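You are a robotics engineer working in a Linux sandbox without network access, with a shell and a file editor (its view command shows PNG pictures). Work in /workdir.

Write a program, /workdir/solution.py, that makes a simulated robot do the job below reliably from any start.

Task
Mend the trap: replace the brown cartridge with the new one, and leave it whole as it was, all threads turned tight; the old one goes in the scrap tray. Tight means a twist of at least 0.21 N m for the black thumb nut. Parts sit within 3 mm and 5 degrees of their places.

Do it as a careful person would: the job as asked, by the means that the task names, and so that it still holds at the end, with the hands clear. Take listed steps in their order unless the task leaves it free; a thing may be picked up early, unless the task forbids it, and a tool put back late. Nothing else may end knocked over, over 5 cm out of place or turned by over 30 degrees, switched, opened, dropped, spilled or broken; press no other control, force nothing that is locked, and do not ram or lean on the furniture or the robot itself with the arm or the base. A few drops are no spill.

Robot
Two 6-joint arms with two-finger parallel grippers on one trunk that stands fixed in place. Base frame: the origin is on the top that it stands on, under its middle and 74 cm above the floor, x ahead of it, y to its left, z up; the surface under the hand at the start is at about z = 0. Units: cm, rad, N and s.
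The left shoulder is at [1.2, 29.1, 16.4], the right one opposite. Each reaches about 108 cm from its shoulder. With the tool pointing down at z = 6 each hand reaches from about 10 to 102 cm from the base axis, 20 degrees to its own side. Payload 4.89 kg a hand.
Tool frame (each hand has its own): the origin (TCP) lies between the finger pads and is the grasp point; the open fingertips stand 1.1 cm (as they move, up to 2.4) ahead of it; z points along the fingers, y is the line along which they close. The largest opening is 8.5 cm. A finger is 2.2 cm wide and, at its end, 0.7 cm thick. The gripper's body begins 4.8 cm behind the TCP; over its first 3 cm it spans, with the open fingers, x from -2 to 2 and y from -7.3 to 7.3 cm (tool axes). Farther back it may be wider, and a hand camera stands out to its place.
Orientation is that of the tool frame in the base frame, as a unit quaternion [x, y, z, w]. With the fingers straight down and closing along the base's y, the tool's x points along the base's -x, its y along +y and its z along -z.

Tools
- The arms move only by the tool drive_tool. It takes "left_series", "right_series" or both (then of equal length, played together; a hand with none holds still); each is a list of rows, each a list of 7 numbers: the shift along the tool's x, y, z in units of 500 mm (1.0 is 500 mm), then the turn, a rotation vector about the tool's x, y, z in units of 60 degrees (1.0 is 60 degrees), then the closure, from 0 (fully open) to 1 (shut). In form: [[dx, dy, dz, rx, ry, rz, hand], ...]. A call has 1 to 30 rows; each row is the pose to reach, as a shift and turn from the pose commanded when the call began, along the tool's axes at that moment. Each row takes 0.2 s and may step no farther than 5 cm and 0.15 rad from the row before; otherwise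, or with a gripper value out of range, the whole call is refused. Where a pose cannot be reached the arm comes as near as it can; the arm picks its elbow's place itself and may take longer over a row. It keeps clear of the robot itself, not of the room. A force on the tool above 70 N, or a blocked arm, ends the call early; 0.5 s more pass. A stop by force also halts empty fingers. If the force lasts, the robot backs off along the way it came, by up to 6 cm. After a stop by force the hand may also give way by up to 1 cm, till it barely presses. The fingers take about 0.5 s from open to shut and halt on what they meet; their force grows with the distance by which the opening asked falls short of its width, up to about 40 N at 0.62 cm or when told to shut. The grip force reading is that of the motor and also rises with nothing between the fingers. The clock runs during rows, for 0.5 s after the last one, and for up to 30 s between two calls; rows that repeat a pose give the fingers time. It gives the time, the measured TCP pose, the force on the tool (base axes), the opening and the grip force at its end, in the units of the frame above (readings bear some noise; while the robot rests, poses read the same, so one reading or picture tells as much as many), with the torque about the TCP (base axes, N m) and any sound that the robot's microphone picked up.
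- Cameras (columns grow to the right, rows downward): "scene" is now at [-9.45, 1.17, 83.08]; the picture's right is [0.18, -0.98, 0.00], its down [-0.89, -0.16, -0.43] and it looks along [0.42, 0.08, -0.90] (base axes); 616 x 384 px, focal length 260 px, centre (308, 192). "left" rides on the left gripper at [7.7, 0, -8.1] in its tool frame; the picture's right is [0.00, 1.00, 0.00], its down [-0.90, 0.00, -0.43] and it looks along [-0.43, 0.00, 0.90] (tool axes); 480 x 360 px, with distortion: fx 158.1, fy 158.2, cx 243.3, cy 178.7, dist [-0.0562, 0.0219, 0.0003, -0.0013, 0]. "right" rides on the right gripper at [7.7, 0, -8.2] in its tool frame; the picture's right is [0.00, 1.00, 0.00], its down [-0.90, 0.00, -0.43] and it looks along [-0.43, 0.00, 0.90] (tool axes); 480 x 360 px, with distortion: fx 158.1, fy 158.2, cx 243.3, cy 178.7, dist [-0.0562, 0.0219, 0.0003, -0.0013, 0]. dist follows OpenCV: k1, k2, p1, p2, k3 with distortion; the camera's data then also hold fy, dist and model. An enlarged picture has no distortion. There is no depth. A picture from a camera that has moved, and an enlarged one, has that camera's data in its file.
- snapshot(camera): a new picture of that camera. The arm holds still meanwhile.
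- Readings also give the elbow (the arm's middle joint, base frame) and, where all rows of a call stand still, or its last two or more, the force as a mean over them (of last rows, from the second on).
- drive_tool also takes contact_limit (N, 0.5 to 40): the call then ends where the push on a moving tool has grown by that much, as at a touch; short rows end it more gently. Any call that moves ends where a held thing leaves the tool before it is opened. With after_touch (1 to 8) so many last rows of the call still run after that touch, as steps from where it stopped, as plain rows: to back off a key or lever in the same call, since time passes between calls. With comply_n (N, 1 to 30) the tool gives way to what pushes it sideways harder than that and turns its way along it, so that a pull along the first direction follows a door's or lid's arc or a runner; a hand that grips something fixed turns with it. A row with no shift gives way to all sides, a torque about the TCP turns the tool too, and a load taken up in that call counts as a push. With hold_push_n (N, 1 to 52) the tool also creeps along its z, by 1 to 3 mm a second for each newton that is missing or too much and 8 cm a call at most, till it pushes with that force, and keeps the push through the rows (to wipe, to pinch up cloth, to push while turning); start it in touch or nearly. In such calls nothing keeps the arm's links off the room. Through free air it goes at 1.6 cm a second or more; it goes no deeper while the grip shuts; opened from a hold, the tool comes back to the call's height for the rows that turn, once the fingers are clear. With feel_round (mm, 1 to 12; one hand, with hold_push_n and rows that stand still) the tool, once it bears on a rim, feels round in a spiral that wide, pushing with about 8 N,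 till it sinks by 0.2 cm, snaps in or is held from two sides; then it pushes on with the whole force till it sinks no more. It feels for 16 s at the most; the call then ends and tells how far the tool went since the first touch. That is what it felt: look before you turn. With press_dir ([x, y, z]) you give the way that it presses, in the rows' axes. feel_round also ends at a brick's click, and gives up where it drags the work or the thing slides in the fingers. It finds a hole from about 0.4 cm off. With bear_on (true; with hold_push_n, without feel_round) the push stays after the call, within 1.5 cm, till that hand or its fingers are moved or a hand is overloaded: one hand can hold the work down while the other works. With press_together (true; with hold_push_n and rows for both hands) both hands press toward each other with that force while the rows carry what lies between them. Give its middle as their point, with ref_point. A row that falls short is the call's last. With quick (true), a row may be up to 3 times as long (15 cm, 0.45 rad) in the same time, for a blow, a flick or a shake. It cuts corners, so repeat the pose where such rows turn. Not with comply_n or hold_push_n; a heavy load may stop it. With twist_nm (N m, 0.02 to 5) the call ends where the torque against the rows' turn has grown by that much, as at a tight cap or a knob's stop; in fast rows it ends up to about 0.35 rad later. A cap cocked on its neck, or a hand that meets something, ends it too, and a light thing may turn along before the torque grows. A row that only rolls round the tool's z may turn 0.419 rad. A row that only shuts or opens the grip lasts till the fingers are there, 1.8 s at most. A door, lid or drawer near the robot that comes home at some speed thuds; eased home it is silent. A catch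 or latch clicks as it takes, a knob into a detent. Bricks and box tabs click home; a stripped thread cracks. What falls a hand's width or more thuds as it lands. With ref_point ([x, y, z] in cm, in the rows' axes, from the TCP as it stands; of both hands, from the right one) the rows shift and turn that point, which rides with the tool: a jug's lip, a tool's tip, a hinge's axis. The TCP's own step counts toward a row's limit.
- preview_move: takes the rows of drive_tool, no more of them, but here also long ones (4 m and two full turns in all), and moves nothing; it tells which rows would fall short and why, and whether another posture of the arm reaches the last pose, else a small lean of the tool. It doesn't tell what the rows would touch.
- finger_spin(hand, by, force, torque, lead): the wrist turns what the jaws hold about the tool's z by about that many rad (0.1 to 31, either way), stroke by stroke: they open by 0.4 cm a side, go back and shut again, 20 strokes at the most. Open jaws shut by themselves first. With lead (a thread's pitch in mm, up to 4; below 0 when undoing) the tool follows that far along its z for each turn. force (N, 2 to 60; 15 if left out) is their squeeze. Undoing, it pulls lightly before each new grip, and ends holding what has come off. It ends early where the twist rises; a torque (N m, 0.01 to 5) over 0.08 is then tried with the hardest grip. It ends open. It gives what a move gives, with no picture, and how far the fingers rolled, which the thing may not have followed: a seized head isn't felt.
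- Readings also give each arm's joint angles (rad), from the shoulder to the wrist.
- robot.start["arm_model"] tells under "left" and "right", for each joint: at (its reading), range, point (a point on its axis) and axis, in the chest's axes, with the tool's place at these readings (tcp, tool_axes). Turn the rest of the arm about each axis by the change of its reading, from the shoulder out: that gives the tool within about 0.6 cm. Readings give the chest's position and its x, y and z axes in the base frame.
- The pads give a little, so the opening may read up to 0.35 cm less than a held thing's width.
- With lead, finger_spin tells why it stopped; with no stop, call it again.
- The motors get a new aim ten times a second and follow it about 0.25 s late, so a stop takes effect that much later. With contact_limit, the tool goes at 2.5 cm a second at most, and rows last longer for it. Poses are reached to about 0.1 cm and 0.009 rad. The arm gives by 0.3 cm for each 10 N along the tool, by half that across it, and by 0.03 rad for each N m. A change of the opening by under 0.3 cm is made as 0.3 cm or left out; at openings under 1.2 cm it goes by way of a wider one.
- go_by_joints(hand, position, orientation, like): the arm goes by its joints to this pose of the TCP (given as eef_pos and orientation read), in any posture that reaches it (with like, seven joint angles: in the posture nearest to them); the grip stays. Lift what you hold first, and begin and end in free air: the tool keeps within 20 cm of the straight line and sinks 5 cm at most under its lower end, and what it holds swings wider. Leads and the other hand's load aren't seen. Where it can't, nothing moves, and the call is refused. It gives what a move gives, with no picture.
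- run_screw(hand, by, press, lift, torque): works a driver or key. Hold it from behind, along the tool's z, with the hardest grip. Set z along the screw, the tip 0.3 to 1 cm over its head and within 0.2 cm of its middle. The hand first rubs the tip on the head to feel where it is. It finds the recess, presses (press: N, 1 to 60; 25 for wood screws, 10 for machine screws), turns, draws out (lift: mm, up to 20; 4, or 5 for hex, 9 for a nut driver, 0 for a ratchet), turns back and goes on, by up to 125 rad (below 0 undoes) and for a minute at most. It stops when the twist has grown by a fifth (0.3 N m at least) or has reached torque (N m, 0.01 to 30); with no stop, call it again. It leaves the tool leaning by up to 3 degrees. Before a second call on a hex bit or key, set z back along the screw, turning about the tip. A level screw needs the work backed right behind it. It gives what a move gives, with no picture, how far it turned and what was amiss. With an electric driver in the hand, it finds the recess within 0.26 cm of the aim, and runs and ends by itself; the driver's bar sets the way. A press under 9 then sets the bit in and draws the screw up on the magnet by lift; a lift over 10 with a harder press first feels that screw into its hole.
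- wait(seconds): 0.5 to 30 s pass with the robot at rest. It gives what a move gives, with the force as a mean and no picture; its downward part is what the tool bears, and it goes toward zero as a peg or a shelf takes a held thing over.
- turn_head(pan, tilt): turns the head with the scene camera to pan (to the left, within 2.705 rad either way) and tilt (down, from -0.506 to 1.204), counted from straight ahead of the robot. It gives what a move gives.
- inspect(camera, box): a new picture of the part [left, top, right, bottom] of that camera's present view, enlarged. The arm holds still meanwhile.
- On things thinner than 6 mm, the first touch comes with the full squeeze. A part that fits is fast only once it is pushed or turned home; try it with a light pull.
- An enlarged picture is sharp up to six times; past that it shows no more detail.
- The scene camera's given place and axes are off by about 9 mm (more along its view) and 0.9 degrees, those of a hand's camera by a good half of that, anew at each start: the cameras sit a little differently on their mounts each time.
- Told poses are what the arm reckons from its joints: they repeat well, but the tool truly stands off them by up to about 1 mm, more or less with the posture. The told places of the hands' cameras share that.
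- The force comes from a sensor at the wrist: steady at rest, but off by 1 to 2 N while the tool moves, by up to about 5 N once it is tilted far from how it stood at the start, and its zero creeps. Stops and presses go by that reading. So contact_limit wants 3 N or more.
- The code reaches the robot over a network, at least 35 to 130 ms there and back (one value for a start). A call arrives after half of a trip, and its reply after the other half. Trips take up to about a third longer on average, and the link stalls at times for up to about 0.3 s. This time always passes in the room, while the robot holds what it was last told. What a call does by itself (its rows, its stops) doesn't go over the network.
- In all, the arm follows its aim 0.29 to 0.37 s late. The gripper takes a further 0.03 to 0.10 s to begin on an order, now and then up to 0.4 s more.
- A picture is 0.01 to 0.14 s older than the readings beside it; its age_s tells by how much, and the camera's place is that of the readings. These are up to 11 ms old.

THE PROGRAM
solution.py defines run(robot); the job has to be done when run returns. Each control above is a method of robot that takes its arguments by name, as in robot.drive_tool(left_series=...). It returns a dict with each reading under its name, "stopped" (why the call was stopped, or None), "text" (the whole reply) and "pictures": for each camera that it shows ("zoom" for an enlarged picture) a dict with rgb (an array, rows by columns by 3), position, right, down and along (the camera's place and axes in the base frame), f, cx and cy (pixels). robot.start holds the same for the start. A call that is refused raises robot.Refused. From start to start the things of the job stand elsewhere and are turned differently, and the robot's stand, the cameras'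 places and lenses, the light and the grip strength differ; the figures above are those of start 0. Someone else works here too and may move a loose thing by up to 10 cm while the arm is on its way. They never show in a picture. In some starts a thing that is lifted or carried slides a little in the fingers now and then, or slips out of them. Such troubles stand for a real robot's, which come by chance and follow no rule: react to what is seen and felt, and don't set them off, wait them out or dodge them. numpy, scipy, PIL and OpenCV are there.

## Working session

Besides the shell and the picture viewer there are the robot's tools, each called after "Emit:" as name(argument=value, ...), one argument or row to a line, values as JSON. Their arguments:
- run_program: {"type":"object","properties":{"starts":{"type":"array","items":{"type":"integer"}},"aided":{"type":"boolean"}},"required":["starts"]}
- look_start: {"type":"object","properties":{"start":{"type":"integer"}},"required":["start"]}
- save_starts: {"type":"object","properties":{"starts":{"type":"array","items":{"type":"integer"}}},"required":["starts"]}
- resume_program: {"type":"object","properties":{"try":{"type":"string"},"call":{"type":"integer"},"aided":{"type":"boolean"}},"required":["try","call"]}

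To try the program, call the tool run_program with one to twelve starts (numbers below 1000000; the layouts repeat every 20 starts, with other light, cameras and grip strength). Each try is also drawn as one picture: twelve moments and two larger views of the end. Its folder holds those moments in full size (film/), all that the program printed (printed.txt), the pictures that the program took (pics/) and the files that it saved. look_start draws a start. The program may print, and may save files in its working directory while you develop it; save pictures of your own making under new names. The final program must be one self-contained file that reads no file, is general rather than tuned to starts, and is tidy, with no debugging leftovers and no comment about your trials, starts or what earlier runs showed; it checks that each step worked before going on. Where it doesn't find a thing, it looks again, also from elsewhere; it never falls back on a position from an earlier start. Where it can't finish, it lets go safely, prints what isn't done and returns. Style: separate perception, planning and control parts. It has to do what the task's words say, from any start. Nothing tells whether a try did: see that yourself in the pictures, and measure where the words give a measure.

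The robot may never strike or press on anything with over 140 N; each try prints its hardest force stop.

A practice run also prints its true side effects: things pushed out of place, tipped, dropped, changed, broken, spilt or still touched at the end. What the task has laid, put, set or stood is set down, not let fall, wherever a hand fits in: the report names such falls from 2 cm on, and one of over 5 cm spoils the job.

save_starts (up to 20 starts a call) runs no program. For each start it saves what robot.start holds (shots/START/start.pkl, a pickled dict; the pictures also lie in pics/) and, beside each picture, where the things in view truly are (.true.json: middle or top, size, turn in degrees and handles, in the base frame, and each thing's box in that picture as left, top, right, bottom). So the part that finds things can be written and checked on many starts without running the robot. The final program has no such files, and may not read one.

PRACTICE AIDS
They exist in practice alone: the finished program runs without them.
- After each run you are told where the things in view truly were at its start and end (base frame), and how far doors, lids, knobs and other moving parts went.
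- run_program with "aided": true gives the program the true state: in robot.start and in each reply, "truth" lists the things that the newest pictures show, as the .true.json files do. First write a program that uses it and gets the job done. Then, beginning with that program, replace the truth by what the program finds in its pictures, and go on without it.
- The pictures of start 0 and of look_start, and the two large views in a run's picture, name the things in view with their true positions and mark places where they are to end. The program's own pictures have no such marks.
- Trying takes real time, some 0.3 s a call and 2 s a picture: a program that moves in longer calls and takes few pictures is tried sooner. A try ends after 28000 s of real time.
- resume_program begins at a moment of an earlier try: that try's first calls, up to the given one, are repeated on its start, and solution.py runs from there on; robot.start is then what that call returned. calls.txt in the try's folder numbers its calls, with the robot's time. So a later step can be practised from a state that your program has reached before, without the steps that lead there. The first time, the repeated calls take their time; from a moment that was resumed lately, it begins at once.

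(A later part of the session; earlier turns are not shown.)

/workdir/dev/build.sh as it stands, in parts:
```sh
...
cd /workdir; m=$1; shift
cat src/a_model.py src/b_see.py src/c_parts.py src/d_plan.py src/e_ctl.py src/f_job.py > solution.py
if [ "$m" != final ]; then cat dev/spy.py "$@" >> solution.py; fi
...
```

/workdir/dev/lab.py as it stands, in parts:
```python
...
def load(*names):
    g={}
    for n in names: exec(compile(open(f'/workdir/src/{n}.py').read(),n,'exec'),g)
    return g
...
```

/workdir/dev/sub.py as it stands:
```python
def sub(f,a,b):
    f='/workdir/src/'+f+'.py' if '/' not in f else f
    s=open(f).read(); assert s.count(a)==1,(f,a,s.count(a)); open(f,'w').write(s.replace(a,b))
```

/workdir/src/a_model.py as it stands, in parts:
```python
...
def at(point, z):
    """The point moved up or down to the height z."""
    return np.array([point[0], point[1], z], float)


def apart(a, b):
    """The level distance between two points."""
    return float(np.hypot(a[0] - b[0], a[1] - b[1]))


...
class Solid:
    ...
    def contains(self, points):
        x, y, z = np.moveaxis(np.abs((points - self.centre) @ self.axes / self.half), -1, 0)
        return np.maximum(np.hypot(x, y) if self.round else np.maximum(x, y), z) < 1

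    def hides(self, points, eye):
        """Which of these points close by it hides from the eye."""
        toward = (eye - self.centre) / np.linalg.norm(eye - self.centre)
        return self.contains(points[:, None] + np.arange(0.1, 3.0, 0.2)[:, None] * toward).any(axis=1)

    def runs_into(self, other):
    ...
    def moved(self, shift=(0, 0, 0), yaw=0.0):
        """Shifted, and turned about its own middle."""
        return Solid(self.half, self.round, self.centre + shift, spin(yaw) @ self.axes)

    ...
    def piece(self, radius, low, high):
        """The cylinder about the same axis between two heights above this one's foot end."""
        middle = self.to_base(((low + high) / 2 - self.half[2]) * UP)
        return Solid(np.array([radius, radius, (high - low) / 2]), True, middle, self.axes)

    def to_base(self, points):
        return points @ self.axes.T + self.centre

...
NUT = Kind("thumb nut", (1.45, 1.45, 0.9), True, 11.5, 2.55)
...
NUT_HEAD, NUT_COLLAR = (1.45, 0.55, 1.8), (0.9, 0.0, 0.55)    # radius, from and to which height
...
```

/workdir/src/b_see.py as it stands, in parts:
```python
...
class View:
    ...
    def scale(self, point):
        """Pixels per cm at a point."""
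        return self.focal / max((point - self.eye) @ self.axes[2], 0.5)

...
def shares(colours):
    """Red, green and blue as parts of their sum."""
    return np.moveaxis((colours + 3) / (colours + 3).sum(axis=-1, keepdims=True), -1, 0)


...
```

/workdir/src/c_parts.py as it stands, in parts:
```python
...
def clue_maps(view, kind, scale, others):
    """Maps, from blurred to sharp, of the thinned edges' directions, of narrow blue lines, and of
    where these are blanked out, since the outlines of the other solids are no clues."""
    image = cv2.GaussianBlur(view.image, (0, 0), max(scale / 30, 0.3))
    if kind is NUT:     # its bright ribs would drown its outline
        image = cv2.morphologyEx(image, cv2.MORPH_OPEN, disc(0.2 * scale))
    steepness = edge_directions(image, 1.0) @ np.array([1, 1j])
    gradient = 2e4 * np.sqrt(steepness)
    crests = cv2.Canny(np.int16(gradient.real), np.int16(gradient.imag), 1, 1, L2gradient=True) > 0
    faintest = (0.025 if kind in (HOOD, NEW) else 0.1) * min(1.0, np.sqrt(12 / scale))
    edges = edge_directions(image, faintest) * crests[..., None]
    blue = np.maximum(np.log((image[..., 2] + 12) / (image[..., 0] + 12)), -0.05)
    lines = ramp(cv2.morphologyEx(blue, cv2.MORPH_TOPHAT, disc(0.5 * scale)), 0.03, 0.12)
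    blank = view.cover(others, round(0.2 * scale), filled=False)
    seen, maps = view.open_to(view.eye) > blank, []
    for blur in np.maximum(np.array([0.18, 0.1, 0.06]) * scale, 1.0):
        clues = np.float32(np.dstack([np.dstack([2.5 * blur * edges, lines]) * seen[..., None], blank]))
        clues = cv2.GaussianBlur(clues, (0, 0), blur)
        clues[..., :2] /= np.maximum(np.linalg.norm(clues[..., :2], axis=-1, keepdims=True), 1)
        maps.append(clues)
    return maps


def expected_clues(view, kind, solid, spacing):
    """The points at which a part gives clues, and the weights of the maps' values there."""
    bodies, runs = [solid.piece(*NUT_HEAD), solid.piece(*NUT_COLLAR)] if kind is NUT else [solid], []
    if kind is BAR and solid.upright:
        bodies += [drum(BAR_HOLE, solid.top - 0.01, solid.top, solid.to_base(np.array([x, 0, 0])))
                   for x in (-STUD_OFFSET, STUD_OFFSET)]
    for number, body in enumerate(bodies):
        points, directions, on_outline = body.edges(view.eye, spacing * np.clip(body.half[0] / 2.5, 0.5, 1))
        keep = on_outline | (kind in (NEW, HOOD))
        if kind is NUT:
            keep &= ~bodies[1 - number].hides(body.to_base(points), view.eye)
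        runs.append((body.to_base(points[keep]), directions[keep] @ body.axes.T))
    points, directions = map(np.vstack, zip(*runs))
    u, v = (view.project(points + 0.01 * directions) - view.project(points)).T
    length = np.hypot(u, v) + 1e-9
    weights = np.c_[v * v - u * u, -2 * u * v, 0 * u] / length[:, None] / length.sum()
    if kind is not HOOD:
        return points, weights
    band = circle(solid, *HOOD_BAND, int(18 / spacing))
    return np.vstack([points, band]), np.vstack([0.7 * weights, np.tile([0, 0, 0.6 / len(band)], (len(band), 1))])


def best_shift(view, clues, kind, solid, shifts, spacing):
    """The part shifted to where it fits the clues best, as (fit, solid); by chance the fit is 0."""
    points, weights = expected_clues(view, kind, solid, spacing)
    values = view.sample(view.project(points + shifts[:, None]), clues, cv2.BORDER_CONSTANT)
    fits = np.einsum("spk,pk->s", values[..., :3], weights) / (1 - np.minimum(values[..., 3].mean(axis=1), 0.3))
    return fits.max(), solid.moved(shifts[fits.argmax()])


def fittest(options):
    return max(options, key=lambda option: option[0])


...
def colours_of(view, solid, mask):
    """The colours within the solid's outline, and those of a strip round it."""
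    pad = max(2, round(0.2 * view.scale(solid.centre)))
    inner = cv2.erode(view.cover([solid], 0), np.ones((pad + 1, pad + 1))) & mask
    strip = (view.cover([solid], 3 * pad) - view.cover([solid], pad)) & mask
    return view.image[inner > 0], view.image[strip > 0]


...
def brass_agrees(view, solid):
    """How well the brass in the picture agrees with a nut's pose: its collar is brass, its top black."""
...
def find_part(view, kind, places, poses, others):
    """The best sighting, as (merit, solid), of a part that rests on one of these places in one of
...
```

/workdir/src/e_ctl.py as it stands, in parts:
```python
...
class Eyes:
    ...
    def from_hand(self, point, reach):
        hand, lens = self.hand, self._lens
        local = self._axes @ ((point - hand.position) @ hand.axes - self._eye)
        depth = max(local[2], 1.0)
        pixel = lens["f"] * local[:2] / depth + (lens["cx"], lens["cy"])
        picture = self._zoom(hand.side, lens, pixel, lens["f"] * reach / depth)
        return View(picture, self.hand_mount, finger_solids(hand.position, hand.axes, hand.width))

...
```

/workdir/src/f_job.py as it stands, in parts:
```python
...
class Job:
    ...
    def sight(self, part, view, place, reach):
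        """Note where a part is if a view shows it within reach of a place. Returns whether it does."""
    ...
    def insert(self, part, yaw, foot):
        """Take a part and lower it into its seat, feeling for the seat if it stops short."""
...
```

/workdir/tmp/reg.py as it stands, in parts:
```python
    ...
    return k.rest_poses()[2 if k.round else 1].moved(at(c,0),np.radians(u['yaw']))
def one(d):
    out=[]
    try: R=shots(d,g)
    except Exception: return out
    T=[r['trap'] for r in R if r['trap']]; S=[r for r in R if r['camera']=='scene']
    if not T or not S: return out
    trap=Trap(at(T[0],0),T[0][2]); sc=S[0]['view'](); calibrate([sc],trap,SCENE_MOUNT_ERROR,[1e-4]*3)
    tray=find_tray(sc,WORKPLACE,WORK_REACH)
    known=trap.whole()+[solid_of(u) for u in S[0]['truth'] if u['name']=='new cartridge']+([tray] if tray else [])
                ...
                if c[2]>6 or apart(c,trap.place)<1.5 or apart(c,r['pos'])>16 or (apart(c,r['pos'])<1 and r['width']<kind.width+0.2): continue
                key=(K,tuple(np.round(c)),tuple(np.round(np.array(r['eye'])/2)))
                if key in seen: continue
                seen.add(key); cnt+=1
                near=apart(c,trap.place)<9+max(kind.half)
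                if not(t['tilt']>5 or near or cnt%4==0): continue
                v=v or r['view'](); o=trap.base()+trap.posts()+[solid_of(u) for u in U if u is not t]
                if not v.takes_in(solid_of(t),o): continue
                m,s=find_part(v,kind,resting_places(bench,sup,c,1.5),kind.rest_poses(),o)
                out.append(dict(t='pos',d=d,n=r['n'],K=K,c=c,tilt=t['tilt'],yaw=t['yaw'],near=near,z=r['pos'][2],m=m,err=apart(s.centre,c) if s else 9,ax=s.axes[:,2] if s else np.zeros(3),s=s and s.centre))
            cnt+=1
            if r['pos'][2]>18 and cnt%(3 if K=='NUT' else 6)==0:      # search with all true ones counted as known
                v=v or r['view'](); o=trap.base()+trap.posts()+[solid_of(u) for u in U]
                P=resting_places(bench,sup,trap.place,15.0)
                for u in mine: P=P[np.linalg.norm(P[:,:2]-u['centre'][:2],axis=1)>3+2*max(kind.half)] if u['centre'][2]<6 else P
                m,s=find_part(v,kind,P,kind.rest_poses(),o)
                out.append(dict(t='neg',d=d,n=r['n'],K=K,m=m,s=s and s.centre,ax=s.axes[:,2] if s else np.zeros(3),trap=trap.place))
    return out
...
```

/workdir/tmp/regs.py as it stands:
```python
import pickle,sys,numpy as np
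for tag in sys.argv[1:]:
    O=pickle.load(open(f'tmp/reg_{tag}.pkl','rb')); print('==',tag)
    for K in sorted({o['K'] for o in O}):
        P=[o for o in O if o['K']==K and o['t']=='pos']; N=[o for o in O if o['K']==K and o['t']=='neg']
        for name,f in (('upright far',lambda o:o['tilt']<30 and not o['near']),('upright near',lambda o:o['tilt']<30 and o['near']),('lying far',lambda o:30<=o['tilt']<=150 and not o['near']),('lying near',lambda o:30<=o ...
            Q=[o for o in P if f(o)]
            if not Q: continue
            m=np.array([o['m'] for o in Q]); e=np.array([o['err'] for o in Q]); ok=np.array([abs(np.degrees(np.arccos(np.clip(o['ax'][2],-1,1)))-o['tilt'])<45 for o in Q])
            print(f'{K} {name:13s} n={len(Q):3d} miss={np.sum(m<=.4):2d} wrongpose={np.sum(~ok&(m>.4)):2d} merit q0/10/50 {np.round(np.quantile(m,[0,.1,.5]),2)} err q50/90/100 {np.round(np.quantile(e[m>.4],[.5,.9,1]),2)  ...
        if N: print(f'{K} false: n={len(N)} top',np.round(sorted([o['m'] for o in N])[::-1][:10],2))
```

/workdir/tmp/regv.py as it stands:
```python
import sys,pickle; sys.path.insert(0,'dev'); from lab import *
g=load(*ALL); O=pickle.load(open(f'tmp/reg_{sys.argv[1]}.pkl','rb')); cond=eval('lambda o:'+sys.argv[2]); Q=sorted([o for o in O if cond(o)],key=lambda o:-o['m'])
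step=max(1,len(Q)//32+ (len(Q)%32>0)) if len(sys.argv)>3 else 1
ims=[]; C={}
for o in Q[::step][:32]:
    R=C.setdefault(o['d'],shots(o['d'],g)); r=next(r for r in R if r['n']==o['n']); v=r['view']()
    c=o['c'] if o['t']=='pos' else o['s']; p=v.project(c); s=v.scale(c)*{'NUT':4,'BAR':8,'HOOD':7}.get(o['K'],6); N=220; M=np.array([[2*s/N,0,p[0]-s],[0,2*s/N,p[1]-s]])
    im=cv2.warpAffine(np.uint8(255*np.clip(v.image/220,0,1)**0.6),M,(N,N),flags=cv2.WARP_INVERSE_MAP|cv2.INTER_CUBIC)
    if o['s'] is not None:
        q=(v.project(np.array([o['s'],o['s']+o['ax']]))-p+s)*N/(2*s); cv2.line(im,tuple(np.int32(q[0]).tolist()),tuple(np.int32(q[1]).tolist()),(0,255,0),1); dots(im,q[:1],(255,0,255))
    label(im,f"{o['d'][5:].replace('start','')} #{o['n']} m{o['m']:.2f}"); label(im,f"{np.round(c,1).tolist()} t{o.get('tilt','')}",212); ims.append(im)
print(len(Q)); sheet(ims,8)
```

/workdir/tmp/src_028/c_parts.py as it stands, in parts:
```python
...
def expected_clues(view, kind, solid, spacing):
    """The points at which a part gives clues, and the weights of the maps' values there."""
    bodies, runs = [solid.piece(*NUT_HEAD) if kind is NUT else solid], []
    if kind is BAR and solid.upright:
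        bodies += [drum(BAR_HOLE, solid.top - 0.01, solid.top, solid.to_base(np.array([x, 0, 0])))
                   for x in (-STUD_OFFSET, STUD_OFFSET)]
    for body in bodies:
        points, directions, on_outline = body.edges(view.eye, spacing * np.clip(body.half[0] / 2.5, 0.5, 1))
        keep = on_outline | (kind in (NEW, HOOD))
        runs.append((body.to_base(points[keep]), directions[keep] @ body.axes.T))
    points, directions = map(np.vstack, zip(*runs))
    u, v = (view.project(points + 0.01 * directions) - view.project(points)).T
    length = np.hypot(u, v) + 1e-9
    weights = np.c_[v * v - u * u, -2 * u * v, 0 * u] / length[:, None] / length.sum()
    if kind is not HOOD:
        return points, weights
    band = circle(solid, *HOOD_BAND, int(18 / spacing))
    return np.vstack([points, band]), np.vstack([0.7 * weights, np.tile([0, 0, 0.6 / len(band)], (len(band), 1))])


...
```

View /workdir/tmp/a.png

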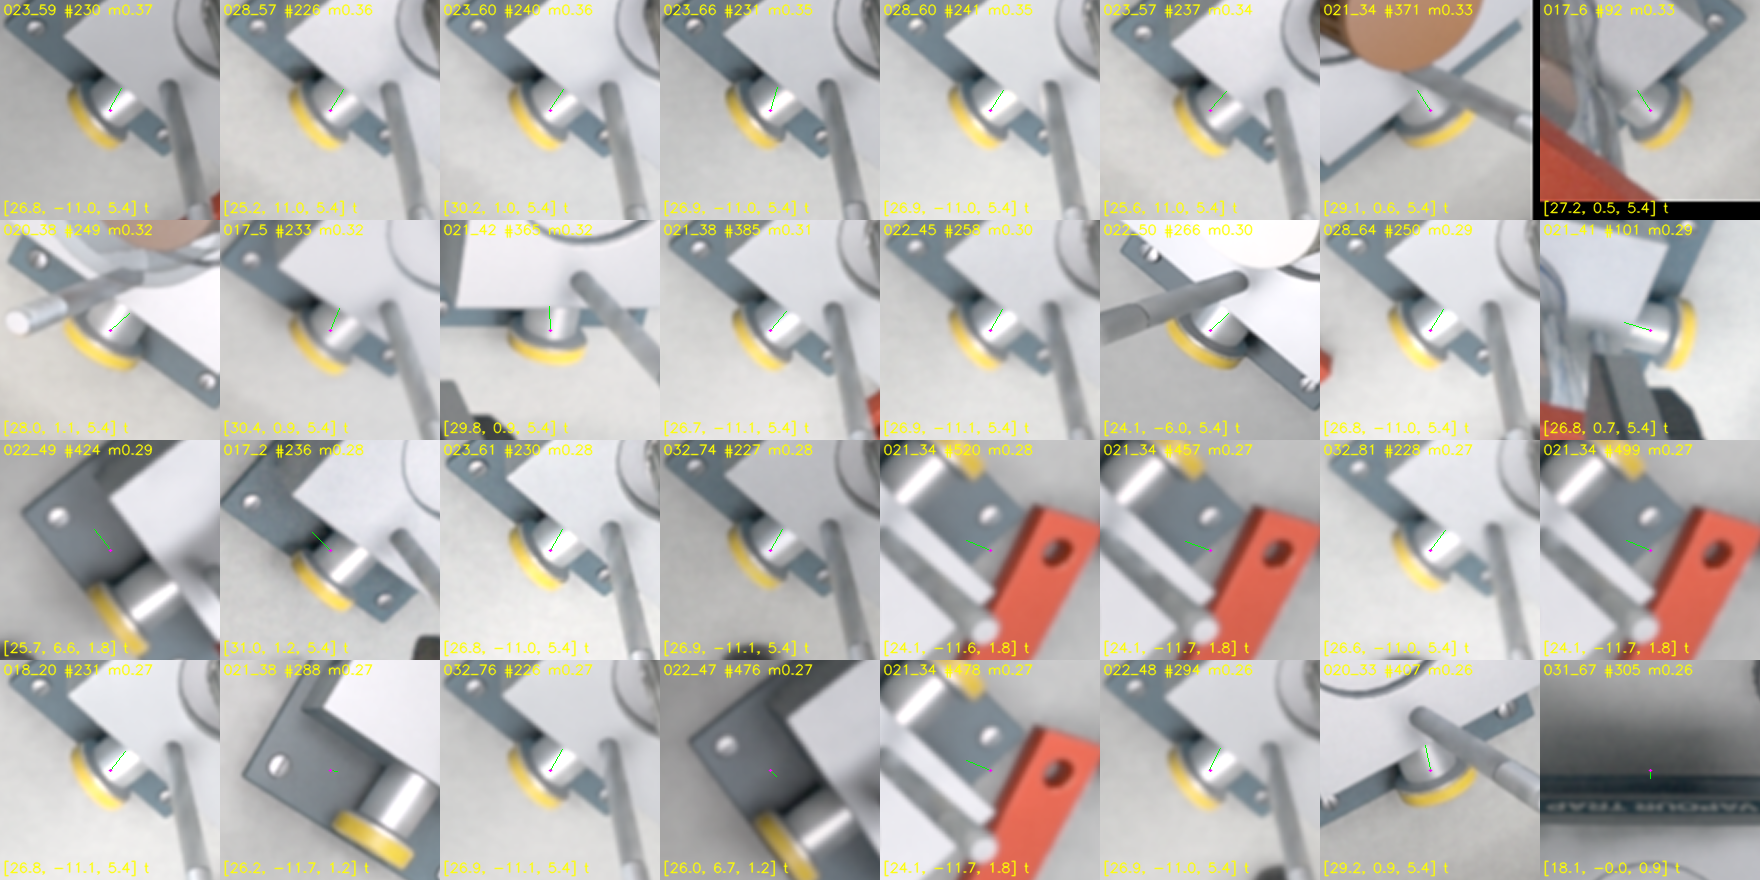

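```bash
cd /workdir && python3 - <<'E'
import sys; sys.path.insert(0,'dev')
from sub import sub
sub('src/a_model.py','''    def hides(self, points, eye):
        """Which of these points close by it hides from the eye."""
        toward = (eye - self.centre) / np.linalg.norm(eye - self.centre)
        return self.contains(points[:, None] + np.arange(0.1, 3.0, 0.2)[:, None] * toward).any(axis=1)
''','''    def in_line_with(self, points, eye):
        """Which of these points close by it the eye sees before or behind it."""
        toward = (eye - self.centre) / np.linalg.norm(eye - self.centre)
        return self.contains(points[:, None] + np.arange(-3.0, 3.0, 0.3)[:, None] * toward).any(axis=1)
''')
sub('src/c_parts.py','''    bodies, runs = [solid.piece(*NUT_HEAD), solid.piece(*NUT_COLLAR)] if kind is NUT else [solid], []
''','''    bodies, runs = [solid.piece(*NUT_HEAD) if kind is NUT else solid], []
''')
sub('src/c_parts.py','''    for number, body in enumerate(bodies):
''','''    for body in bodies:
''')
sub('src/c_parts.py','''        if kind is NUT:
            keep &= ~bodies[1 - number].hides(body.to_base(points), view.eye)
''','''        if kind is NUT:     # its outline is unclear where the collar meets it
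            keep &= ~solid.piece(NUT_COLLAR[0], 0.0, NUT_COLLAR[2] + 0.1).in_line_with(body.to_base(points), view.eye)
''')
s=open('tmp/reg.py').read()
s=s.replace("def one(d):","""CAND=[]
_ref=g['refined']
def _ref2(*a):
    r=_ref(*a); CAND.append(dict(fit=r[0],c=r[1].centre,ax=r[1].axes[:,2])); return r
_lk=g['likeness']
def _lk2(view,clues,kind,solid,mask):
    r=_lk(view,clues,kind,solid,mask); c=CAND[-1]; c['lk']=r
    if kind is NUT:
        I,A=colours_of(view,solid.piece(*NUT_HEAD),mask); c['n']=min(len(I),len(A))
        if c['n']>=20:
            b=A.mean(1); c.update(qi=np.quantile(I.mean(1),[.1,.25,.5,.7,.8,.9]),qa=np.quantile(b,[.25,.5,.75]),si=np.quantile(shares(I),.5,axis=1),sa=np.quantile(shares(A[b>=np.median(b)]),.5,axis=1),black=(np.ptp(shares(I),axis=0)<.12).mean(),brass=brass_agrees(view,solid),scale=view.scale(solid.centre))
    return r
g['refined'],g['likeness']=_ref2,_lk2
def one(d):""")
s=s.replace("out.append(dict(t=","out.append(dict(cand=CAND[:],t=").replace("                m,s=find_part(","                CAND.clear(); m,s=find_part(")
open('tmp/reg.py','w').write(s)
E
timeout 570 python3 tmp/reg.py src n2 NUT && python3 tmp/regs.py n2
```

```text
94 runs 846 cases 241 s
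== n2
NUT upright far   n=165 miss= 1 wrongpose= 1 merit q0/10/50 [0.24 0.67 0.82] err q50/90/100 [0.08 0.15 0.22]
NUT upright near  n= 36 miss= 0 wrongpose= 0 merit q0/10/50 [0.6  0.72 0.83] err q50/90/100 [0.09 0.14 0.15]
NUT lying far     n= 54 miss= 4 wrongpose= 1 merit q0/10/50 [0.   0.45 0.59] err q50/90/100 [0.08 0.13 0.41]
NUT lying near    n= 13 miss= 0 wrongpose= 0 merit q0/10/50 [0.53 0.55 0.64] err q50/90/100 [0.12 0.15 0.16]
NUT inverted      n= 40 miss= 0 wrongpose= 0 merit q0/10/50 [0.56 0.67 0.73] err q50/90/100 [0.06 0.11 0.17]
NUT false: n=538 top [0.28 0.28 0.27 0.27 0.27 0.27 0.26 0.26 0.26 0.26]
```

```bash
cd /workdir && cat > tmp/tune.py <<'E'
import pickle,sys,numpy as np
O=pickle.load(open(f'tmp/reg_{sys.argv[1]}.pkl','rb'))
ramp=lambda v,a,b: np.clip((v-a)/(b-a),0,1)
def right(o,c): return np.hypot(*(c['c']-o['c'])[:2])<0.35 and abs(np.degrees(np.arccos(np.clip(c['ax'][2],-1,1)))-o['tilt'])<20
T=[max((c for c in o['cand'] if 'qi' in c and right(o,c)),key=lambda c:c['fit']*c['lk'],default=None) for o in O if o['t']=='pos']; T=[c for c in T if c]
F=[c for o in O if o['t']=='neg' for c in o['cand'] if 'qi' in c and c['fit']*c['lk']>0.15]
feats={'fit':lambda c:c['fit'],'med/ar':lambda c:c['qi'][2]/c['qa'][1],'q80/ar':lambda c:c['qi'][4]/c['qa'][1],'q90/ar':lambda c:c['qi'][5]/c['qa'][1],'q80/ar75':lambda c:c['qi'][4]/c['qa'][2],'q90/q25':lambda c:(c['qi'][5]+12)/(c['qi'][1]+12),'q80/q25':lambda c:(c['qi'][4]+12)/(c['qi'][1]+12),
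 'b-r':lambda c:c['si'][2]-c['si'][0],'b-r rel':lambda c:c['si'][2]-c['si'][0]-(c['sa'][2]-c['sa'][0]),'black':lambda c:c['black'],'brass':lambda c:c['brass']}
if __name__=='__main__':
  for k,f in feats.items(): print(f'{k:9s} true',np.round(np.quantile([f(c) for c in T],[0,.02,.1,.5,.9,.98,1]),3),' false',np.round(np.quantile([f(c) for c in F],[0,.1,.25,.5,.75,.9,1]),3))
  for n,f in (('up',lambda z:z>.5),('ly',lambda z:abs(z)<.5),('inv',lambda z:z<-.5)): print(n,'brass',np.round(np.quantile([c['brass'] for c in T if f(c['ax'][2])],[0,.1,.5,.9]),2),'fit',np.round(np.quantile([c['fit'] for c in T if f(c['ax'][2])],[0,.1,.5,.9]),2),'false brass',np.round(np.quantile([c['brass'] for c in F if f(c['ax'][2])],[0,.1,.5,.9]),2))
  print(len(T),len(F))
  for o in O:
    if o['t']=='pos' and (o['m']<.45 or not right(o,dict(c=o['s'],ax=o['ax']))): print(o['d'],o['n'],o['c'],o['tilt'],round(o['m'],2),np.round(o['ax'],1),[(round(c['fit'],2),round(c['lk'],2),round(c.get('brass',0),2),round(c['ax'][2])) for c in o['cand']][:4])
E
python3 tmp/tune.py n2 | sed 's/np.float64//g; s/np.float32//g'
```

```text
fit       true [0.428 0.619 0.674 0.817 0.865 0.903 0.938]  false [0.152 0.267 0.382 0.442 0.487 0.521 0.633]
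med/ar    true [0.15  0.235 0.286 0.398 0.563 0.632 0.721]  false [0.244 0.393 0.444 0.572 0.652 0.721 0.798]
q80/ar    true [0.228 0.288 0.347 0.467 0.74  1.417 1.728]  false [0.268 0.457 0.588 0.829 0.907 0.975 1.764]
q90/ar    true [0.255 0.314 0.373 0.49  0.806 1.71  2.128]  false [0.286 0.607 0.732 0.881 0.954 1.061 1.789]
q80/ar75  true [0.177 0.232 0.303 0.408 0.644 1.271 1.555]  false [0.222 0.282 0.376 0.551 0.755 0.904 1.115]
q90/q25   true [1.049 1.067 1.098 1.27  2.182 3.444 3.862]  false [1.052 1.348 1.502 1.672 1.889 2.283 3.42 ]
q80/q25   true [1.032 1.054 1.08  1.232 1.931 2.851 3.141]  false [1.03  1.198 1.291 1.51  1.684 1.968 3.132]
b-r       true [-0.217 -0.165 -0.048  0.008  0.021  0.049  0.078]  false [-0.225  0.012  0.027  0.038  0.048  0.057  0.068]
b-r rel   true [-0.226 -0.172 -0.05   0.008  0.019  0.044  0.343]  false [-0.222  0.01   0.018  0.029  0.043  0.053  0.272]
black     true [0.406 0.465 0.558 0.947 0.978 0.997 1.   ]  false [0.245 0.965 0.997 1.    1.    1.    1.   ]
brass     true [0.588 0.728 0.823 1.    1.    1.    1.   ]  false [0.    0.    0.    0.    0.    0.859 1.   ]
up brass [0.98 1.   1.   1.  ] fit [0.43 0.67 0.82 0.86] false brass [0.93 1.   1.   1.  ]
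ly brass [0.59 0.73 0.83 0.95] fit [0.62 0.64 0.8  0.9 ] false brass [0. 0. 0. 0.]Traceback (most recent call last):
  File "/workdir/tmp/tune.py", line 11, in <module>
    for n,f in (('up',lambda z:z>.5),('ly',lambda z:abs(z)<.5),('inv',lambda z:z<-.5)): print(n,'brass',np.round(np.quantile([c['brass'] for c in T if f(c['ax'][2])],[0,.1,.5,.9]),2),'fit',np.round(np.quantile([c['fit'] for c in T if f(c['ax'][2])],[0,.1,.5,.9]),2),'false brass',np.round(np.quantile([c['brass'] for c in F if f(c['ax'][2])],[0,.1,.5,.9]),2))
                                                                                                                                                                                                                                                                                                 ~~~~~~~~~~~^^^^^^^^^^^^^^^^^^^^^^^^^^^^^^^^^^^^^^^^^^^^^^^^^^^^^^^
    return _quantile_unchecked(
        a, q, axis, out, overwrite_input, method, keepdims, weights)
    return _ureduce(a,
                    func=_quantile_ureduce_func,
    ...<5 lines>...
                    overwrite_input=overwrite_input,
                    method=method)
    r = func(a, **kwargs)
    result = _quantile(arr,
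                       quantiles=q,
    ...<2 lines>...
                       out=out,
                       weights=wgt)
    slices_having_nans = np.isnan(arr[-1, ...])
                                  ~~~^^^^^^^^^
IndexError: index -1 is out of bounds for axis 0 with size 0
```

```bash
cd /workdir && cat > tmp/tune2.py <<'E'
exec(open('tmp/tune.py').read().split("if __name__")[0])
def ev(name,lk,prior=0.9,show=False):
    def best(o):
        C=[(c['fit']*lk(c)*(1 if c['ax'][2]>.9 else prior),i) for i,c in enumerate(o['cand']) if 'qi' in c]
        m,i=max(C,default=(0,None)); return m,(o['cand'][i] if i is not None else None)
    P=[(o,*best(o)) for o in O if o['t']=='pos' and o['tilt'] in (0,90,180) and o['cand']]; N=sorted([best(o)[0] for o in O if o['t']=='neg'])[::-1]
    s=name
    for t in (0,90,180):
        m=np.array([m for o,m,c in P if o['tilt']==t]); s+=f' | t{t} {np.round(np.quantile(m,[0,.05,.5]),2)} wrong {sum(not right(o,c) for o,m,c in P if o["tilt"]==t)}'
    print(s,'| false',np.round(N[:1]+N[5:6]+N[30:31],2))
    if show:
        for o,m,c in P:
            if m<.5 or not right(o,c): print('  ',o['d'],o['n'],o['c'],o['tilt'],round(m,2),np.round(c['c'],2),np.round(c['ax'],1),[(round(float(c['fit']),2),round(float(lk(c)),2),round(float(c['brass']),2),round(c['ax'][2])) for c in o['cand'] if 'qi' in c][:4])
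br=lambda c:ramp(c['qi'][2]/c['qa'][1],.9,.7)*ramp(c['black'],.1,.3)
blue=lambda c:ramp(c['si'][2]-c['si'][0],.09,.05)
rel=lambda c:ramp(c['si'][2]-c['si'][0]-np.clip(c['sa'][2]-c['sa'][0],0,.04),.09,.05)
ev('now   ',lambda c:br(c)*blue(c)*(.5+.5*c['brass']))
ev('ramp  ',lambda c:br(c)*blue(c)*(.5+.5*ramp(c['brass'],.2,.7)))
ev('rel   ',lambda c:br(c)*rel(c)*(.5+.5*ramp(c['brass'],.2,.7)))
rel2=lambda c:ramp(c['si'][2]-c['si'][0]-np.clip(c['sa'][2]-c['sa'][0],0,.04),.08,.04)
ev('rel2  ',lambda c:br(c)*rel2(c)*(.5+.5*ramp(c['brass'],.2,.7)))
ev('rel2 1',lambda c:br(c)*rel2(c)*(.4+.6*ramp(c['brass'],.2,.7)),1.0,True)
ev('rel2 .8',lambda c:br(c)*rel2(c)*(.4+.6*ramp(c['brass'],.3,.8)),1.0,True)
E
python3 tmp/tune2.py n2
```

```text
now    | t0 [0.24 0.63 0.82] wrong 1 | t90 [0.38 0.52 0.65] wrong 0 | t180 [0.56 0.64 0.73] wrong 0 | false [0.28 0.27 0.24]
ramp   | t0 [0.24 0.64 0.82] wrong 1 | t90 [0.42 0.56 0.71] wrong 0 | t180 [0.57 0.67 0.75] wrong 0 | false [0.28 0.27 0.24]
rel    | t0 [0.43 0.65 0.82] wrong 1 | t90 [0.55 0.56 0.72] wrong 0 | t180 [0.57 0.67 0.75] wrong 0 | false [0.3  0.27 0.24]
rel2   | t0 [0.43 0.64 0.82] wrong 1 | t90 [0.55 0.56 0.72] wrong 0 | t180 [0.57 0.67 0.75] wrong 0 | false [0.28 0.26 0.23]
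rel2 1 | t0 [0.43 0.65 0.82] wrong 7 | t90 [0.62 0.62 0.8 ] wrong 0 | t180 [0.63 0.75 0.83] wrong 0 | false [0.27 0.24 0.22]
   runs/017_start7 162 [13.5 10.   0.9] 0 0.72 [13.6   9.96  1.45] [ 0.3 -0.9  0. ] [(0.72, 1.0, 0.9, 0), (0.62, 1.0, 1.0, 1), (0.64, 0.4, 0.11, -1), (0.56, 0.4, 0.0, 0)]
   runs/018_start24 146 [38.5  6.   0.9] 0 0.77 [38.6   5.88  1.45] [-0.4 -0.9  0. ] [(0.81, 0.4, 0.09, -1), (0.75, 0.4, 0.0, 0), (0.77, 1.0, 0.97, 0), (0.75, 1.0, 1.0, 1)]
   runs/021_start41 377 [18.4  5.9  0.9] 0 0.65 [18.44  5.93  1.45] [ 0.5 -0.8  0. ] [(0.65, 1.0, 0.97, 0), (0.63, 1.0, 1.0, 1), (0.62, 0.4, 0.0, 0), (0.68, 0.4, 0.02, -1)]
   runs/022_start47 146 [12.5 10.   0.9] 0 0.73 [12.6   9.9   1.45] [ 0.4 -0.9  0. ] [(0.73, 1.0, 0.92, 0), (0.7, 1.0, 1.0, 1), (0.74, 0.4, 0.1, -1), (0.65, 0.4, 0.0, 0)]
   runs/022_start49 313 [31.4 10.   0.9] 0 0.43 [31.33  9.79  0.9 ] [0. 0. 1.] [(0.5, 0.79, 0.52, 0), (0.43, 1.0, 1.0, 1), (0.43, 0.4, 0.12, -1), (0.35, 0.4, 0.0, 0)]
   runs/023_start58 165 [38.5  6.1  0.9] 0 0.79 [38.52  5.99  1.45] [-0.4 -0.9  0. ] [(0.82, 0.4, 0.09, -1), (0.79, 1.0, 0.97, 0), (0.77, 0.4, 0.0, 0), (0.76, 1.0, 1.0, 1)]
   runs/028_start69 172 [31.5 10.   0.9] 0 0.67 [31.5   9.93  1.45] [-0.1 -1.   0. ] [(0.67, 1.0, 0.91, 0), (0.63, 1.0, 1.0, 1), (0.67, 0.4, 0.1, -1), (0.59, 0.4, 0.0, 0)]
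   runs/030_start65 353 [18.5 -6.   0.9] 0 0.68 [18.57 -6.02  1.45] [ 0.5 -0.9  0. ] [(0.68, 1.0, 0.79, 0), (0.69, 0.4, 0.14, -1), (0.67, 1.0, 1.0, 1), (0.61, 0.4, 0.0, 0)]
rel2 .8 | t0 [0.43 0.65 0.82] wrong 7 | t90 [0.53 0.62 0.79] wrong 0 | t180 [0.63 0.75 0.83] wrong 0 | false [0.27 0.24 0.22]
   runs/017_start7 162 [13.5 10.   0.9] 0 0.72 [13.6   9.96  1.45] [ 0.3 -0.9  0. ] [(0.72, 1.0, 0.9, 0), (0.62, 1.0, 1.0, 1), (0.64, 0.4, 0.11, -1), (0.56, 0.4, 0.0, 0)]
   runs/018_start24 146 [38.5  6.   0.9] 0 0.77 [38.6   5.88  1.45] [-0.4 -0.9  0. ] [(0.81, 0.4, 0.09, -1), (0.75, 0.4, 0.0, 0), (0.77, 1.0, 0.97, 0), (0.75, 1.0, 1.0, 1)]
   runs/021_start41 377 [18.4  5.9  0.9] 0 0.65 [18.44  5.93  1.45] [ 0.5 -0.8  0. ] [(0.65, 1.0, 0.97, 0), (0.63, 1.0, 1.0, 1), (0.62, 0.4, 0.0, 0), (0.68, 0.4, 0.02, -1)]
   runs/022_start47 146 [12.5 10.   0.9] 0 0.73 [12.6   9.9   1.45] [ 0.4 -0.9  0. ] [(0.73, 1.0, 0.92, 0), (0.7, 1.0, 1.0, 1), (0.74, 0.4, 0.1, -1), (0.65, 0.4, 0.0, 0)]
   runs/022_start49 313 [31.4 10.   0.9] 0 0.43 [31.33  9.79  0.9 ] [0. 0. 1.] [(0.5, 0.67, 0.52, 0), (0.43, 1.0, 1.0, 1), (0.43, 0.4, 0.12, -1), (0.35, 0.4, 0.0, 0)]
   runs/023_start58 165 [38.5  6.1  0.9] 0 0.79 [38.52  5.99  1.45] [-0.4 -0.9  0. ] [(0.82, 0.4, 0.09, -1), (0.79, 1.0, 0.97, 0), (0.77, 0.4, 0.0, 0), (0.76, 1.0, 1.0, 1)]
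   runs/028_start69 172 [31.5 10.   0.9] 0 0.67 [31.5   9.93  1.45] [-0.1 -1.   0. ] [(0.67, 1.0, 0.91, 0), (0.63, 1.0, 1.0, 1), (0.67, 0.4, 0.1, -1), (0.59, 0.4, 0.0, 0)]
   runs/030_start65 353 [18.5 -6.   0.9] 0 0.68 [18.57 -6.02  1.45] [ 0.5 -0.9  0. ] [(0.68, 0.99, 0.79, 0), (0.69, 0.4, 0.14, -1), (0.67, 1.0, 1.0, 1), (0.61, 0.4, 0.0, 0)]
```

```bash
cd /workdir && python3 - <<'E'
import sys; sys.path.insert(0,'dev')
from sub import sub
sub('c_parts','''        black = np.ptp(shares(inside), axis=0) < 0.12
        return (ramp(brightness, 0.9, 0.7) * ramp(black.mean(), 0.1, 0.3) * ramp(blue - red, 0.09, 0.05)
                * (0.5 + 0.5 * brass_agrees(view, solid)))
''','''        black = np.ptp(shares(inside), axis=0) < 0.12
        light = np.median(shares(around[around.mean(axis=1) >= np.median(around.mean(axis=1))]), axis=1)
        blueness = blue - red - np.clip(light[2] - light[0], 0, 0.04)       # beyond that of the light
        return (ramp(brightness, 0.9, 0.7) * ramp(black.mean(), 0.1, 0.3) * ramp(blueness, 0.08, 0.04)
                * (0.5 + 0.5 * ramp(brass_agrees(view, solid), 0.2, 0.7)))
''')
sub('f_job','''        self.failed_grips = []
''','''        self.failed_grips = []
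        self.doubted = []       # places where a part was sighted but did not show from close by
''')
sub('f_job','''        """Get the hand just above a part that lies about, looking again on the way in case it has
        been moved. Returns the grip for it, or nothing if it is not to be seen or got at."""''','''        """Get the hand just above a part that lies about, looking again on the way in case it has
        been moved. Returns the grip for it, or nothing if it is not to be seen or got at. Where it
        is sighted time and again but does not show from close by, the fingers have to feel for it."""''')
sub('f_job','''            elif self.sight(part, self.eyes.from_hand(part.place, max(kind.half) + 3.0), part.place, 1.5):
''','''            elif (self.sight(part, self.eyes.from_hand(part.place, max(kind.half) + 3.0), part.place, 1.5)
                  or sum(apart(part.place, doubt) < 0.8 for doubt in self.doubted) >= 2):
''')
sub('f_job','''            elif not seen:
                return None
''','''            else:
                self.doubted.append(part.place)
                if not seen:
                    return None
''')
sub('f_job','''        self.failed_grips.clear()
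''','''        self.failed_grips, self.doubted = [], []
''')
E
python3 tmp/r86.py | awk '$0~/ 0\.  \] fit/ || 1' | cut -c1-70 | head -30
(python3 tmp/reg.py src n3 NUT,BAR,HOOD,OLD,NEW; python3 tmp/reg.py old/src033 oldall BAR,HOOD,OLD,NEW) > tmp/reg.log 2>&1; cat tmp/reg.log
```

```text
[ 0.0254529   0.18633295 -0.76317218 -0.00142568 -0.00135012 -0.001042
381 [22.28 -6.02  1.45] [ 0.99 -0.17  0.  ] fit 0.76 like 1.00 360 365
381 [22.88 -6.1   1.45] [-0.99  0.16  0.  ] fit 0.76 like 0.50 363 353
381 [22.75 -6.07  0.9 ] [0. 0. 1.] fit 0.46 like 1.00 582 332 br 0.38 
381 [22.73 -5.98  0.9 ] [ 0. -0. -1.] fit 0.46 like 0.50 572 323 br 0.
387 [22.88 -6.12  0.9 ] [0. 0. 1.] fit 0.52 like 1.00 945 579 br 0.43 
387 [22.75 -6.1   1.45] [-0.99  0.16  0.  ] fit 0.69 like 0.50 710 552
387 [22.75 -6.1   1.45] [-0.99  0.15  0.  ] fit 0.69 like 0.50 706 543
387 [23.05 -6.03  0.9 ] [ 0. -0. -1.] fit 0.50 like 0.50 920 587 br 0.
390 [22.65 -6.07  1.45] [-0.97  0.24  0.  ] fit 0.48 like 0.50 7477 72
390 [22.83 -6.14  0.9 ] [ 0. -0. -1.] fit 0.40 like 0.57 8468 6270 br 
390 [22.65 -5.95  1.45] [-1.    0.01  0.  ] fit 0.44 like 0.50 7432 72
390 [22.56 -6.07  0.9 ] [0. 0. 1.] fit 0.41 like 0.96 9089 6438 br 0.5
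398 [22.83 -6.12  1.45] [-0.98  0.18  0.  ] fit 0.80 like 0.50 374 281
398 [22.26 -6.02  1.45] [ 0.98 -0.18  0.  ] fit 0.78 like 1.00 378 293
398 [22.65 -6.07  0.9 ] [0. 0. 1.] fit 0.53 like 1.00 475 297 br 0.36 
398 [22.56 -5.98  0.9 ] [ 0. -0. -1.] fit 0.54 like 0.50 467 293 br 0.
404 [22.78 -6.1   1.45] [-0.99  0.14  0.  ] fit 0.70 like 0.50 703 547
404 [22.92 -6.05  0.9 ] [0. 0. 1.] fit 0.49 like 1.00 946 589 br 0.42 
404 [22.78 -6.1   1.45] [-0.99  0.14  0.  ] fit 0.70 like 0.50 703 547
404 [23.08 -6.05  0.9 ] [ 0. -0. -1.] fit 0.47 like 0.50 912 585 br 0.
407 [22.67 -5.98  1.45] [-1.   0.1  0. ] fit 0.50 like 0.50 7377 7219 
407 [22.67 -5.98  1.45] [-1.   0.1  0. ] fit 0.50 like 0.50 7371 7216 
407 [22.83 -6.17  0.9 ] [ 0. -0. -1.] fit 0.37 like 0.56 8360 6254 br 
407 [22.84 -6.15  0.9 ] [0. 0. 1.] fit 0.36 like 1.00 8820 6369 br 0.5
491 [22.7  -6.06  1.45] [-0.97  0.22  0.  ] fit 0.49 like 0.50 7333 71
491 [22.7  -5.98  1.45] [-1.   0.1  0. ] fit 0.46 like 0.50 7328 7187 
491 [22.9 -6.2  0.9] [ 0. -0. -1.] fit 0.38 like 0.55 8253 6218 br 0.5
491 [22.82 -6.12  0.9 ] [0. 0. 1.] fit 0.37 like 1.00 8808 6355 br 0.5
Still running in the background as job /tmp/bash_jobs.1000/718334ff9a8b (pid 10506).
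```

```bash
cd /workdir && kill -- -$(cat /tmp/bash_jobs.1000/718334ff9a8b/pid); cat tmp/reg.log; python3 - <<'E'
import sys; sys.path.insert(0,'dev')
from sub import sub
sub('a_model','''        turns = ([(0, 0.0), (0, np.pi), (1, quarter), (1, -quarter)] if self.round else [(0, 0.0), (0, quarter)])
''','''        turns = [(0, 0.0), (0, np.pi), (1, quarter)] if self.round else [(0, 0.0), (0, quarter)]
''')
sub('c_parts','''def rough_poses(view, clues, kind, places, poses):
    """For each patch of the places and each rest pose, the best fitting place and yaw, best first."""
''','''def end_for_end(kind, solid):
    """A lying cylinder turned the other way round within the same outline."""
    body = solid.piece(*NUT_HEAD) if kind is NUT else solid
    return solid.moved(2 * (body.centre - solid.centre), np.pi)


def rough_poses(view, clues, kind, places, poses):
    """For each patch of the places and each rest pose, the best fitting place and yaw, best first."""
''')
sub('c_parts','''            yaws = [0.0] if pose.length_axis is None else np.radians(np.arange(0, 180, 15))
            guesses.append(fittest(best_shift(view, clues, kind, pose.moved(middle, yaw), spots - middle, 0.5)
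                                   for yaw in yaws))
''','''            yaws = [0.0] if pose.length_axis is None else np.radians(np.arange(0, 360 if pose.round else 180, 15))
            fit, solid = fittest(best_shift(view, clues, kind, pose.moved(middle, yaw), spots - middle, 0.5)
                                 for yaw in yaws)
            guesses.append((fit, solid))
            if pose.round and pose.lying:
                guesses.append((fit, end_for_end(kind, solid)))
''')
E
python3 tmp/r86.py | cut -c1-70 | head -30
(python3 tmp/reg.py src n3 NUT,BAR,HOOD,OLD,NEW; python3 tmp/reg.py old/src033 oldall BAR,HOOD,OLD,NEW) > tmp/reg.log 2>&1; cat tmp/reg.log; python3 tmp/regs.py oldall n3
```

```text
[ 0.0254529   0.18633295 -0.76317218 -0.00142568 -0.00135012 -0.001042
381 [22.28 -6.02  1.45] [ 0.99 -0.17  0.  ] fit 0.76 like 1.00 360 365
381 [22.86 -6.12  1.45] [-0.99  0.16  0.  ] fit 0.76 like 0.50 366 352
381 [22.75 -6.07  0.9 ] [0. 0. 1.] fit 0.46 like 1.00 582 332 br 0.38 
381 [22.73 -5.98  0.9 ] [ 0. -0. -1.] fit 0.46 like 0.50 572 323 br 0.
387 [22.88 -6.12  0.9 ] [0. 0. 1.] fit 0.52 like 1.00 945 579 br 0.43 
387 [22.75 -6.1   1.45] [-0.99  0.16  0.  ] fit 0.69 like 0.50 710 552
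387 [22.24 -6.03  1.45] [ 0.98 -0.17  0.  ] fit 0.48 like 1.00 712 551
387 [23.05 -6.03  0.9 ] [ 0. -0. -1.] fit 0.50 like 0.50 920 587 br 0.
390 [22.65 -6.07  1.45] [-0.97  0.24  0.  ] fit 0.48 like 0.50 7477 72
390 [22.32 -6.01  1.45] [ 0.99 -0.13  0.  ] fit 0.40 like 1.00 7459 72
390 [22.83 -6.14  0.9 ] [ 0. -0. -1.] fit 0.40 like 0.57 8468 6270 br 
390 [22.56 -6.07  0.9 ] [0. 0. 1.] fit 0.41 like 0.96 9089 6438 br 0.5
398 [22.83 -6.12  1.45] [-0.98  0.18  0.  ] fit 0.80 like 0.50 374 281
398 [22.26 -6.03  1.45] [ 0.98 -0.17  0.  ] fit 0.79 like 1.00 387 284
398 [22.65 -6.07  0.9 ] [0. 0. 1.] fit 0.53 like 1.00 475 297 br 0.36 
398 [22.56 -5.98  0.9 ] [ 0. -0. -1.] fit 0.54 like 0.50 467 293 br 0.
404 [22.78 -6.1   1.45] [-0.99  0.14  0.  ] fit 0.70 like 0.50 703 547
404 [22.25 -6.03  1.45] [ 0.99 -0.15  0.  ] fit 0.45 like 1.00 699 541
404 [22.92 -6.05  0.9 ] [0. 0. 1.] fit 0.49 like 1.00 946 589 br 0.42 
404 [23.08 -6.05  0.9 ] [ 0. -0. -1.] fit 0.47 like 0.50 912 585 br 0.
407 [22.67 -5.98  1.45] [-1.   0.1  0. ] fit 0.50 like 0.50 7371 7216 
407 [22.31 -5.98  1.45] [ 0.99 -0.1   0.  ] fit 0.43 like 1.00 7340 71
407 [22.83 -6.17  0.9 ] [ 0. -0. -1.] fit 0.37 like 0.56 8360 6254 br 
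407 [22.84 -6.15  0.9 ] [0. 0. 1.] fit 0.36 like 1.00 8820 6369 br 0.5
491 [22.7  -6.06  1.45] [-0.97  0.22  0.  ] fit 0.49 like 0.50 7333 71
491 [22.32 -5.98  1.45] [ 0.99 -0.13  0.  ] fit 0.38 like 1.00 7336 71
491 [22.9 -6.2  0.9] [ 0. -0. -1.] fit 0.38 like 0.55 8253 6218 br 0.5
491 [22.82 -6.12  0.9 ] [0. 0. 1.] fit 0.37 like 1.00 8808 6355 br 0.5
Still running in the background as job /tmp/bash_jobs.1000/2fb46fa58fdf (pid 10538).
```

```bash
cd /workdir; cat tmp/reg.log; ls -la tmp/reg_*.pkl; uptime
```

```text
-rw-r--r-- 1 agent agent  188809 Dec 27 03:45 tmp/reg_n1.pkl
-rw-r--r-- 1 agent agent 6850255 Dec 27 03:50 tmp/reg_n2.pkl
-rw-r--r-- 1 agent agent  190912 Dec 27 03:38 tmp/reg_old.pkl
 04:23:21 up 16:05,  0 users,  load average: 2.12, 2.10, 2.01
```

```bash
cd /workdir; cat tmp/reg.log; python3 tmp/regs.py n3
```

```text
94 runs 2966 cases 1228 s
== n3
BAR upright far   n= 31 miss= 0 wrongpose= 2 merit q0/10/50 [0.41 0.47 0.73] err q50/90/100 [0.11 1.09 1.63]
BAR upright near  n=135 miss= 1 wrongpose= 3 merit q0/10/50 [0.39 0.68 0.76] err q50/90/100 [0.07 0.14 0.43]
BAR lying far     n=  2 miss= 0 wrongpose= 0 merit q0/10/50 [0.63 0.63 0.64] err q50/90/100 [0.22 0.26 0.27]
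BAR lying near    n=  5 miss= 0 wrongpose= 0 merit q0/10/50 [0.68 0.68 0.7 ] err q50/90/100 [0.07 0.1  0.1 ]
BAR inverted      n= 24 miss= 0 wrongpose=24 merit q0/10/50 [0.64 0.66 0.74] err q50/90/100 [0.09 0.12 0.17]
BAR false: n=241 top [0.62 0.   0.   0.   0.   0.   0.   0.   0.   0.  ]
HOOD upright far   n=  7 miss= 0 wrongpose= 0 merit q0/10/50 [0.53 0.53 0.59] err q50/90/100 [0.07 0.1  0.14]
HOOD upright near  n=158 miss= 0 wrongpose= 0 merit q0/10/50 [0.42 0.51 0.62] err q50/90/100 [0.07 0.12 0.18]
HOOD lying far     n= 47 miss= 0 wrongpose= 0 merit q0/10/50 [0.56 0.64 0.73] err q50/90/100 [0.08 0.2  0.24]
HOOD lying near    n=  7 miss= 0 wrongpose= 0 merit q0/10/50 [0.63 0.66 0.74] err q50/90/100 [0.08 0.11 0.12]
HOOD inverted      n= 30 miss= 0 wrongpose= 0 merit q0/10/50 [0.58 0.64 0.72] err q50/90/100 [0.07 0.13 0.18]
HOOD false: n=254 top [0.49 0.48 0.39 0.38 0.36 0.32 0.32 0.31 0.31 0.3 ]
NEW upright far   n= 88 miss= 1 wrongpose= 0 merit q0/10/50 [0.16 0.71 0.76] err q50/90/100 [0.07 0.13 0.2 ]
NEW upright near  n=130 miss= 0 wrongpose= 0 merit q0/10/50 [0.44 0.66 0.74] err q50/90/100 [0.11 0.18 0.23]
NEW lying far     n= 45 miss= 0 wrongpose= 0 merit q0/10/50 [0.42 0.53 0.62] err q50/90/100 [0.09 0.15 0.21]
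NEW lying near    n= 23 miss= 0 wrongpose= 0 merit q0/10/50 [0.48 0.56 0.64] err q50/90/100 [0.05 0.11 0.13]
NEW false: n=469 top [0.24 0.22 0.22 0.22 0.21 0.21 0.21 0.2  0.2  0.2 ]
NUT upright far   n=211 miss= 0 wrongpose= 0 merit q0/10/50 [0.58 0.67 0.82] err q50/90/100 [0.08 0.16 0.28]
NUT upright near  n= 36 miss= 0 wrongpose= 0 merit q0/10/50 [0.61 0.72 0.83] err q50/90/100 [0.09 0.14 0.15]
NUT lying far     n= 54 miss= 4 wrongpose= 1 merit q0/10/50 [0.   0.56 0.69] err q50/90/100 [0.08 0.13 0.41]
NUT lying near    n= 13 miss= 0 wrongpose= 0 merit q0/10/50 [0.61 0.64 0.72] err q50/90/100 [0.12 0.15 0.16]
NUT inverted      n= 40 miss= 0 wrongpose= 0 merit q0/10/50 [0.57 0.69 0.75] err q50/90/100 [0.06 0.11 0.17]
NUT false: n=552 top [0.28 0.27 0.27 0.27 0.27 0.27 0.27 0.27 0.27 0.26]
OLD upright far   n= 16 miss= 1 wrongpose= 0 merit q0/10/50 [0.3  0.61 0.76] err q50/90/100 [0.1  0.14 0.18]
OLD lying far     n= 47 miss= 0 wrongpose= 0 merit q0/10/50 [0.48 0.52 0.59] err q50/90/100 [0.11 0.2  0.28]
OLD lying near    n= 30 miss= 1 wrongpose= 0 merit q0/10/50 [0.36 0.5  0.57] err q50/90/100 [0.07 0.09 0.2 ]
OLD inverted      n=  6 miss= 0 wrongpose= 6 merit q0/10/50 [0.54 0.6  0.74] err q50/90/100 [0.16 0.26 0.32]
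OLD false: n=265 top [0. 0. 0. 0. 0. 0. 0. 0. 0. 0.]
```

```bash
cd /workdir && python3 tmp/regv.py n3 "(o['t']=='neg' and o['K'] in ('HOOD','BAR') and o['m']>0.3) or (o['t']=='pos' and (o['m']<0.43 or o['err']>0.5 or (o['K']=='BAR' and o['tilt']<30 and o['ax'][2]<0.5)) and o['s'] is not None)"
```

```text
32
```

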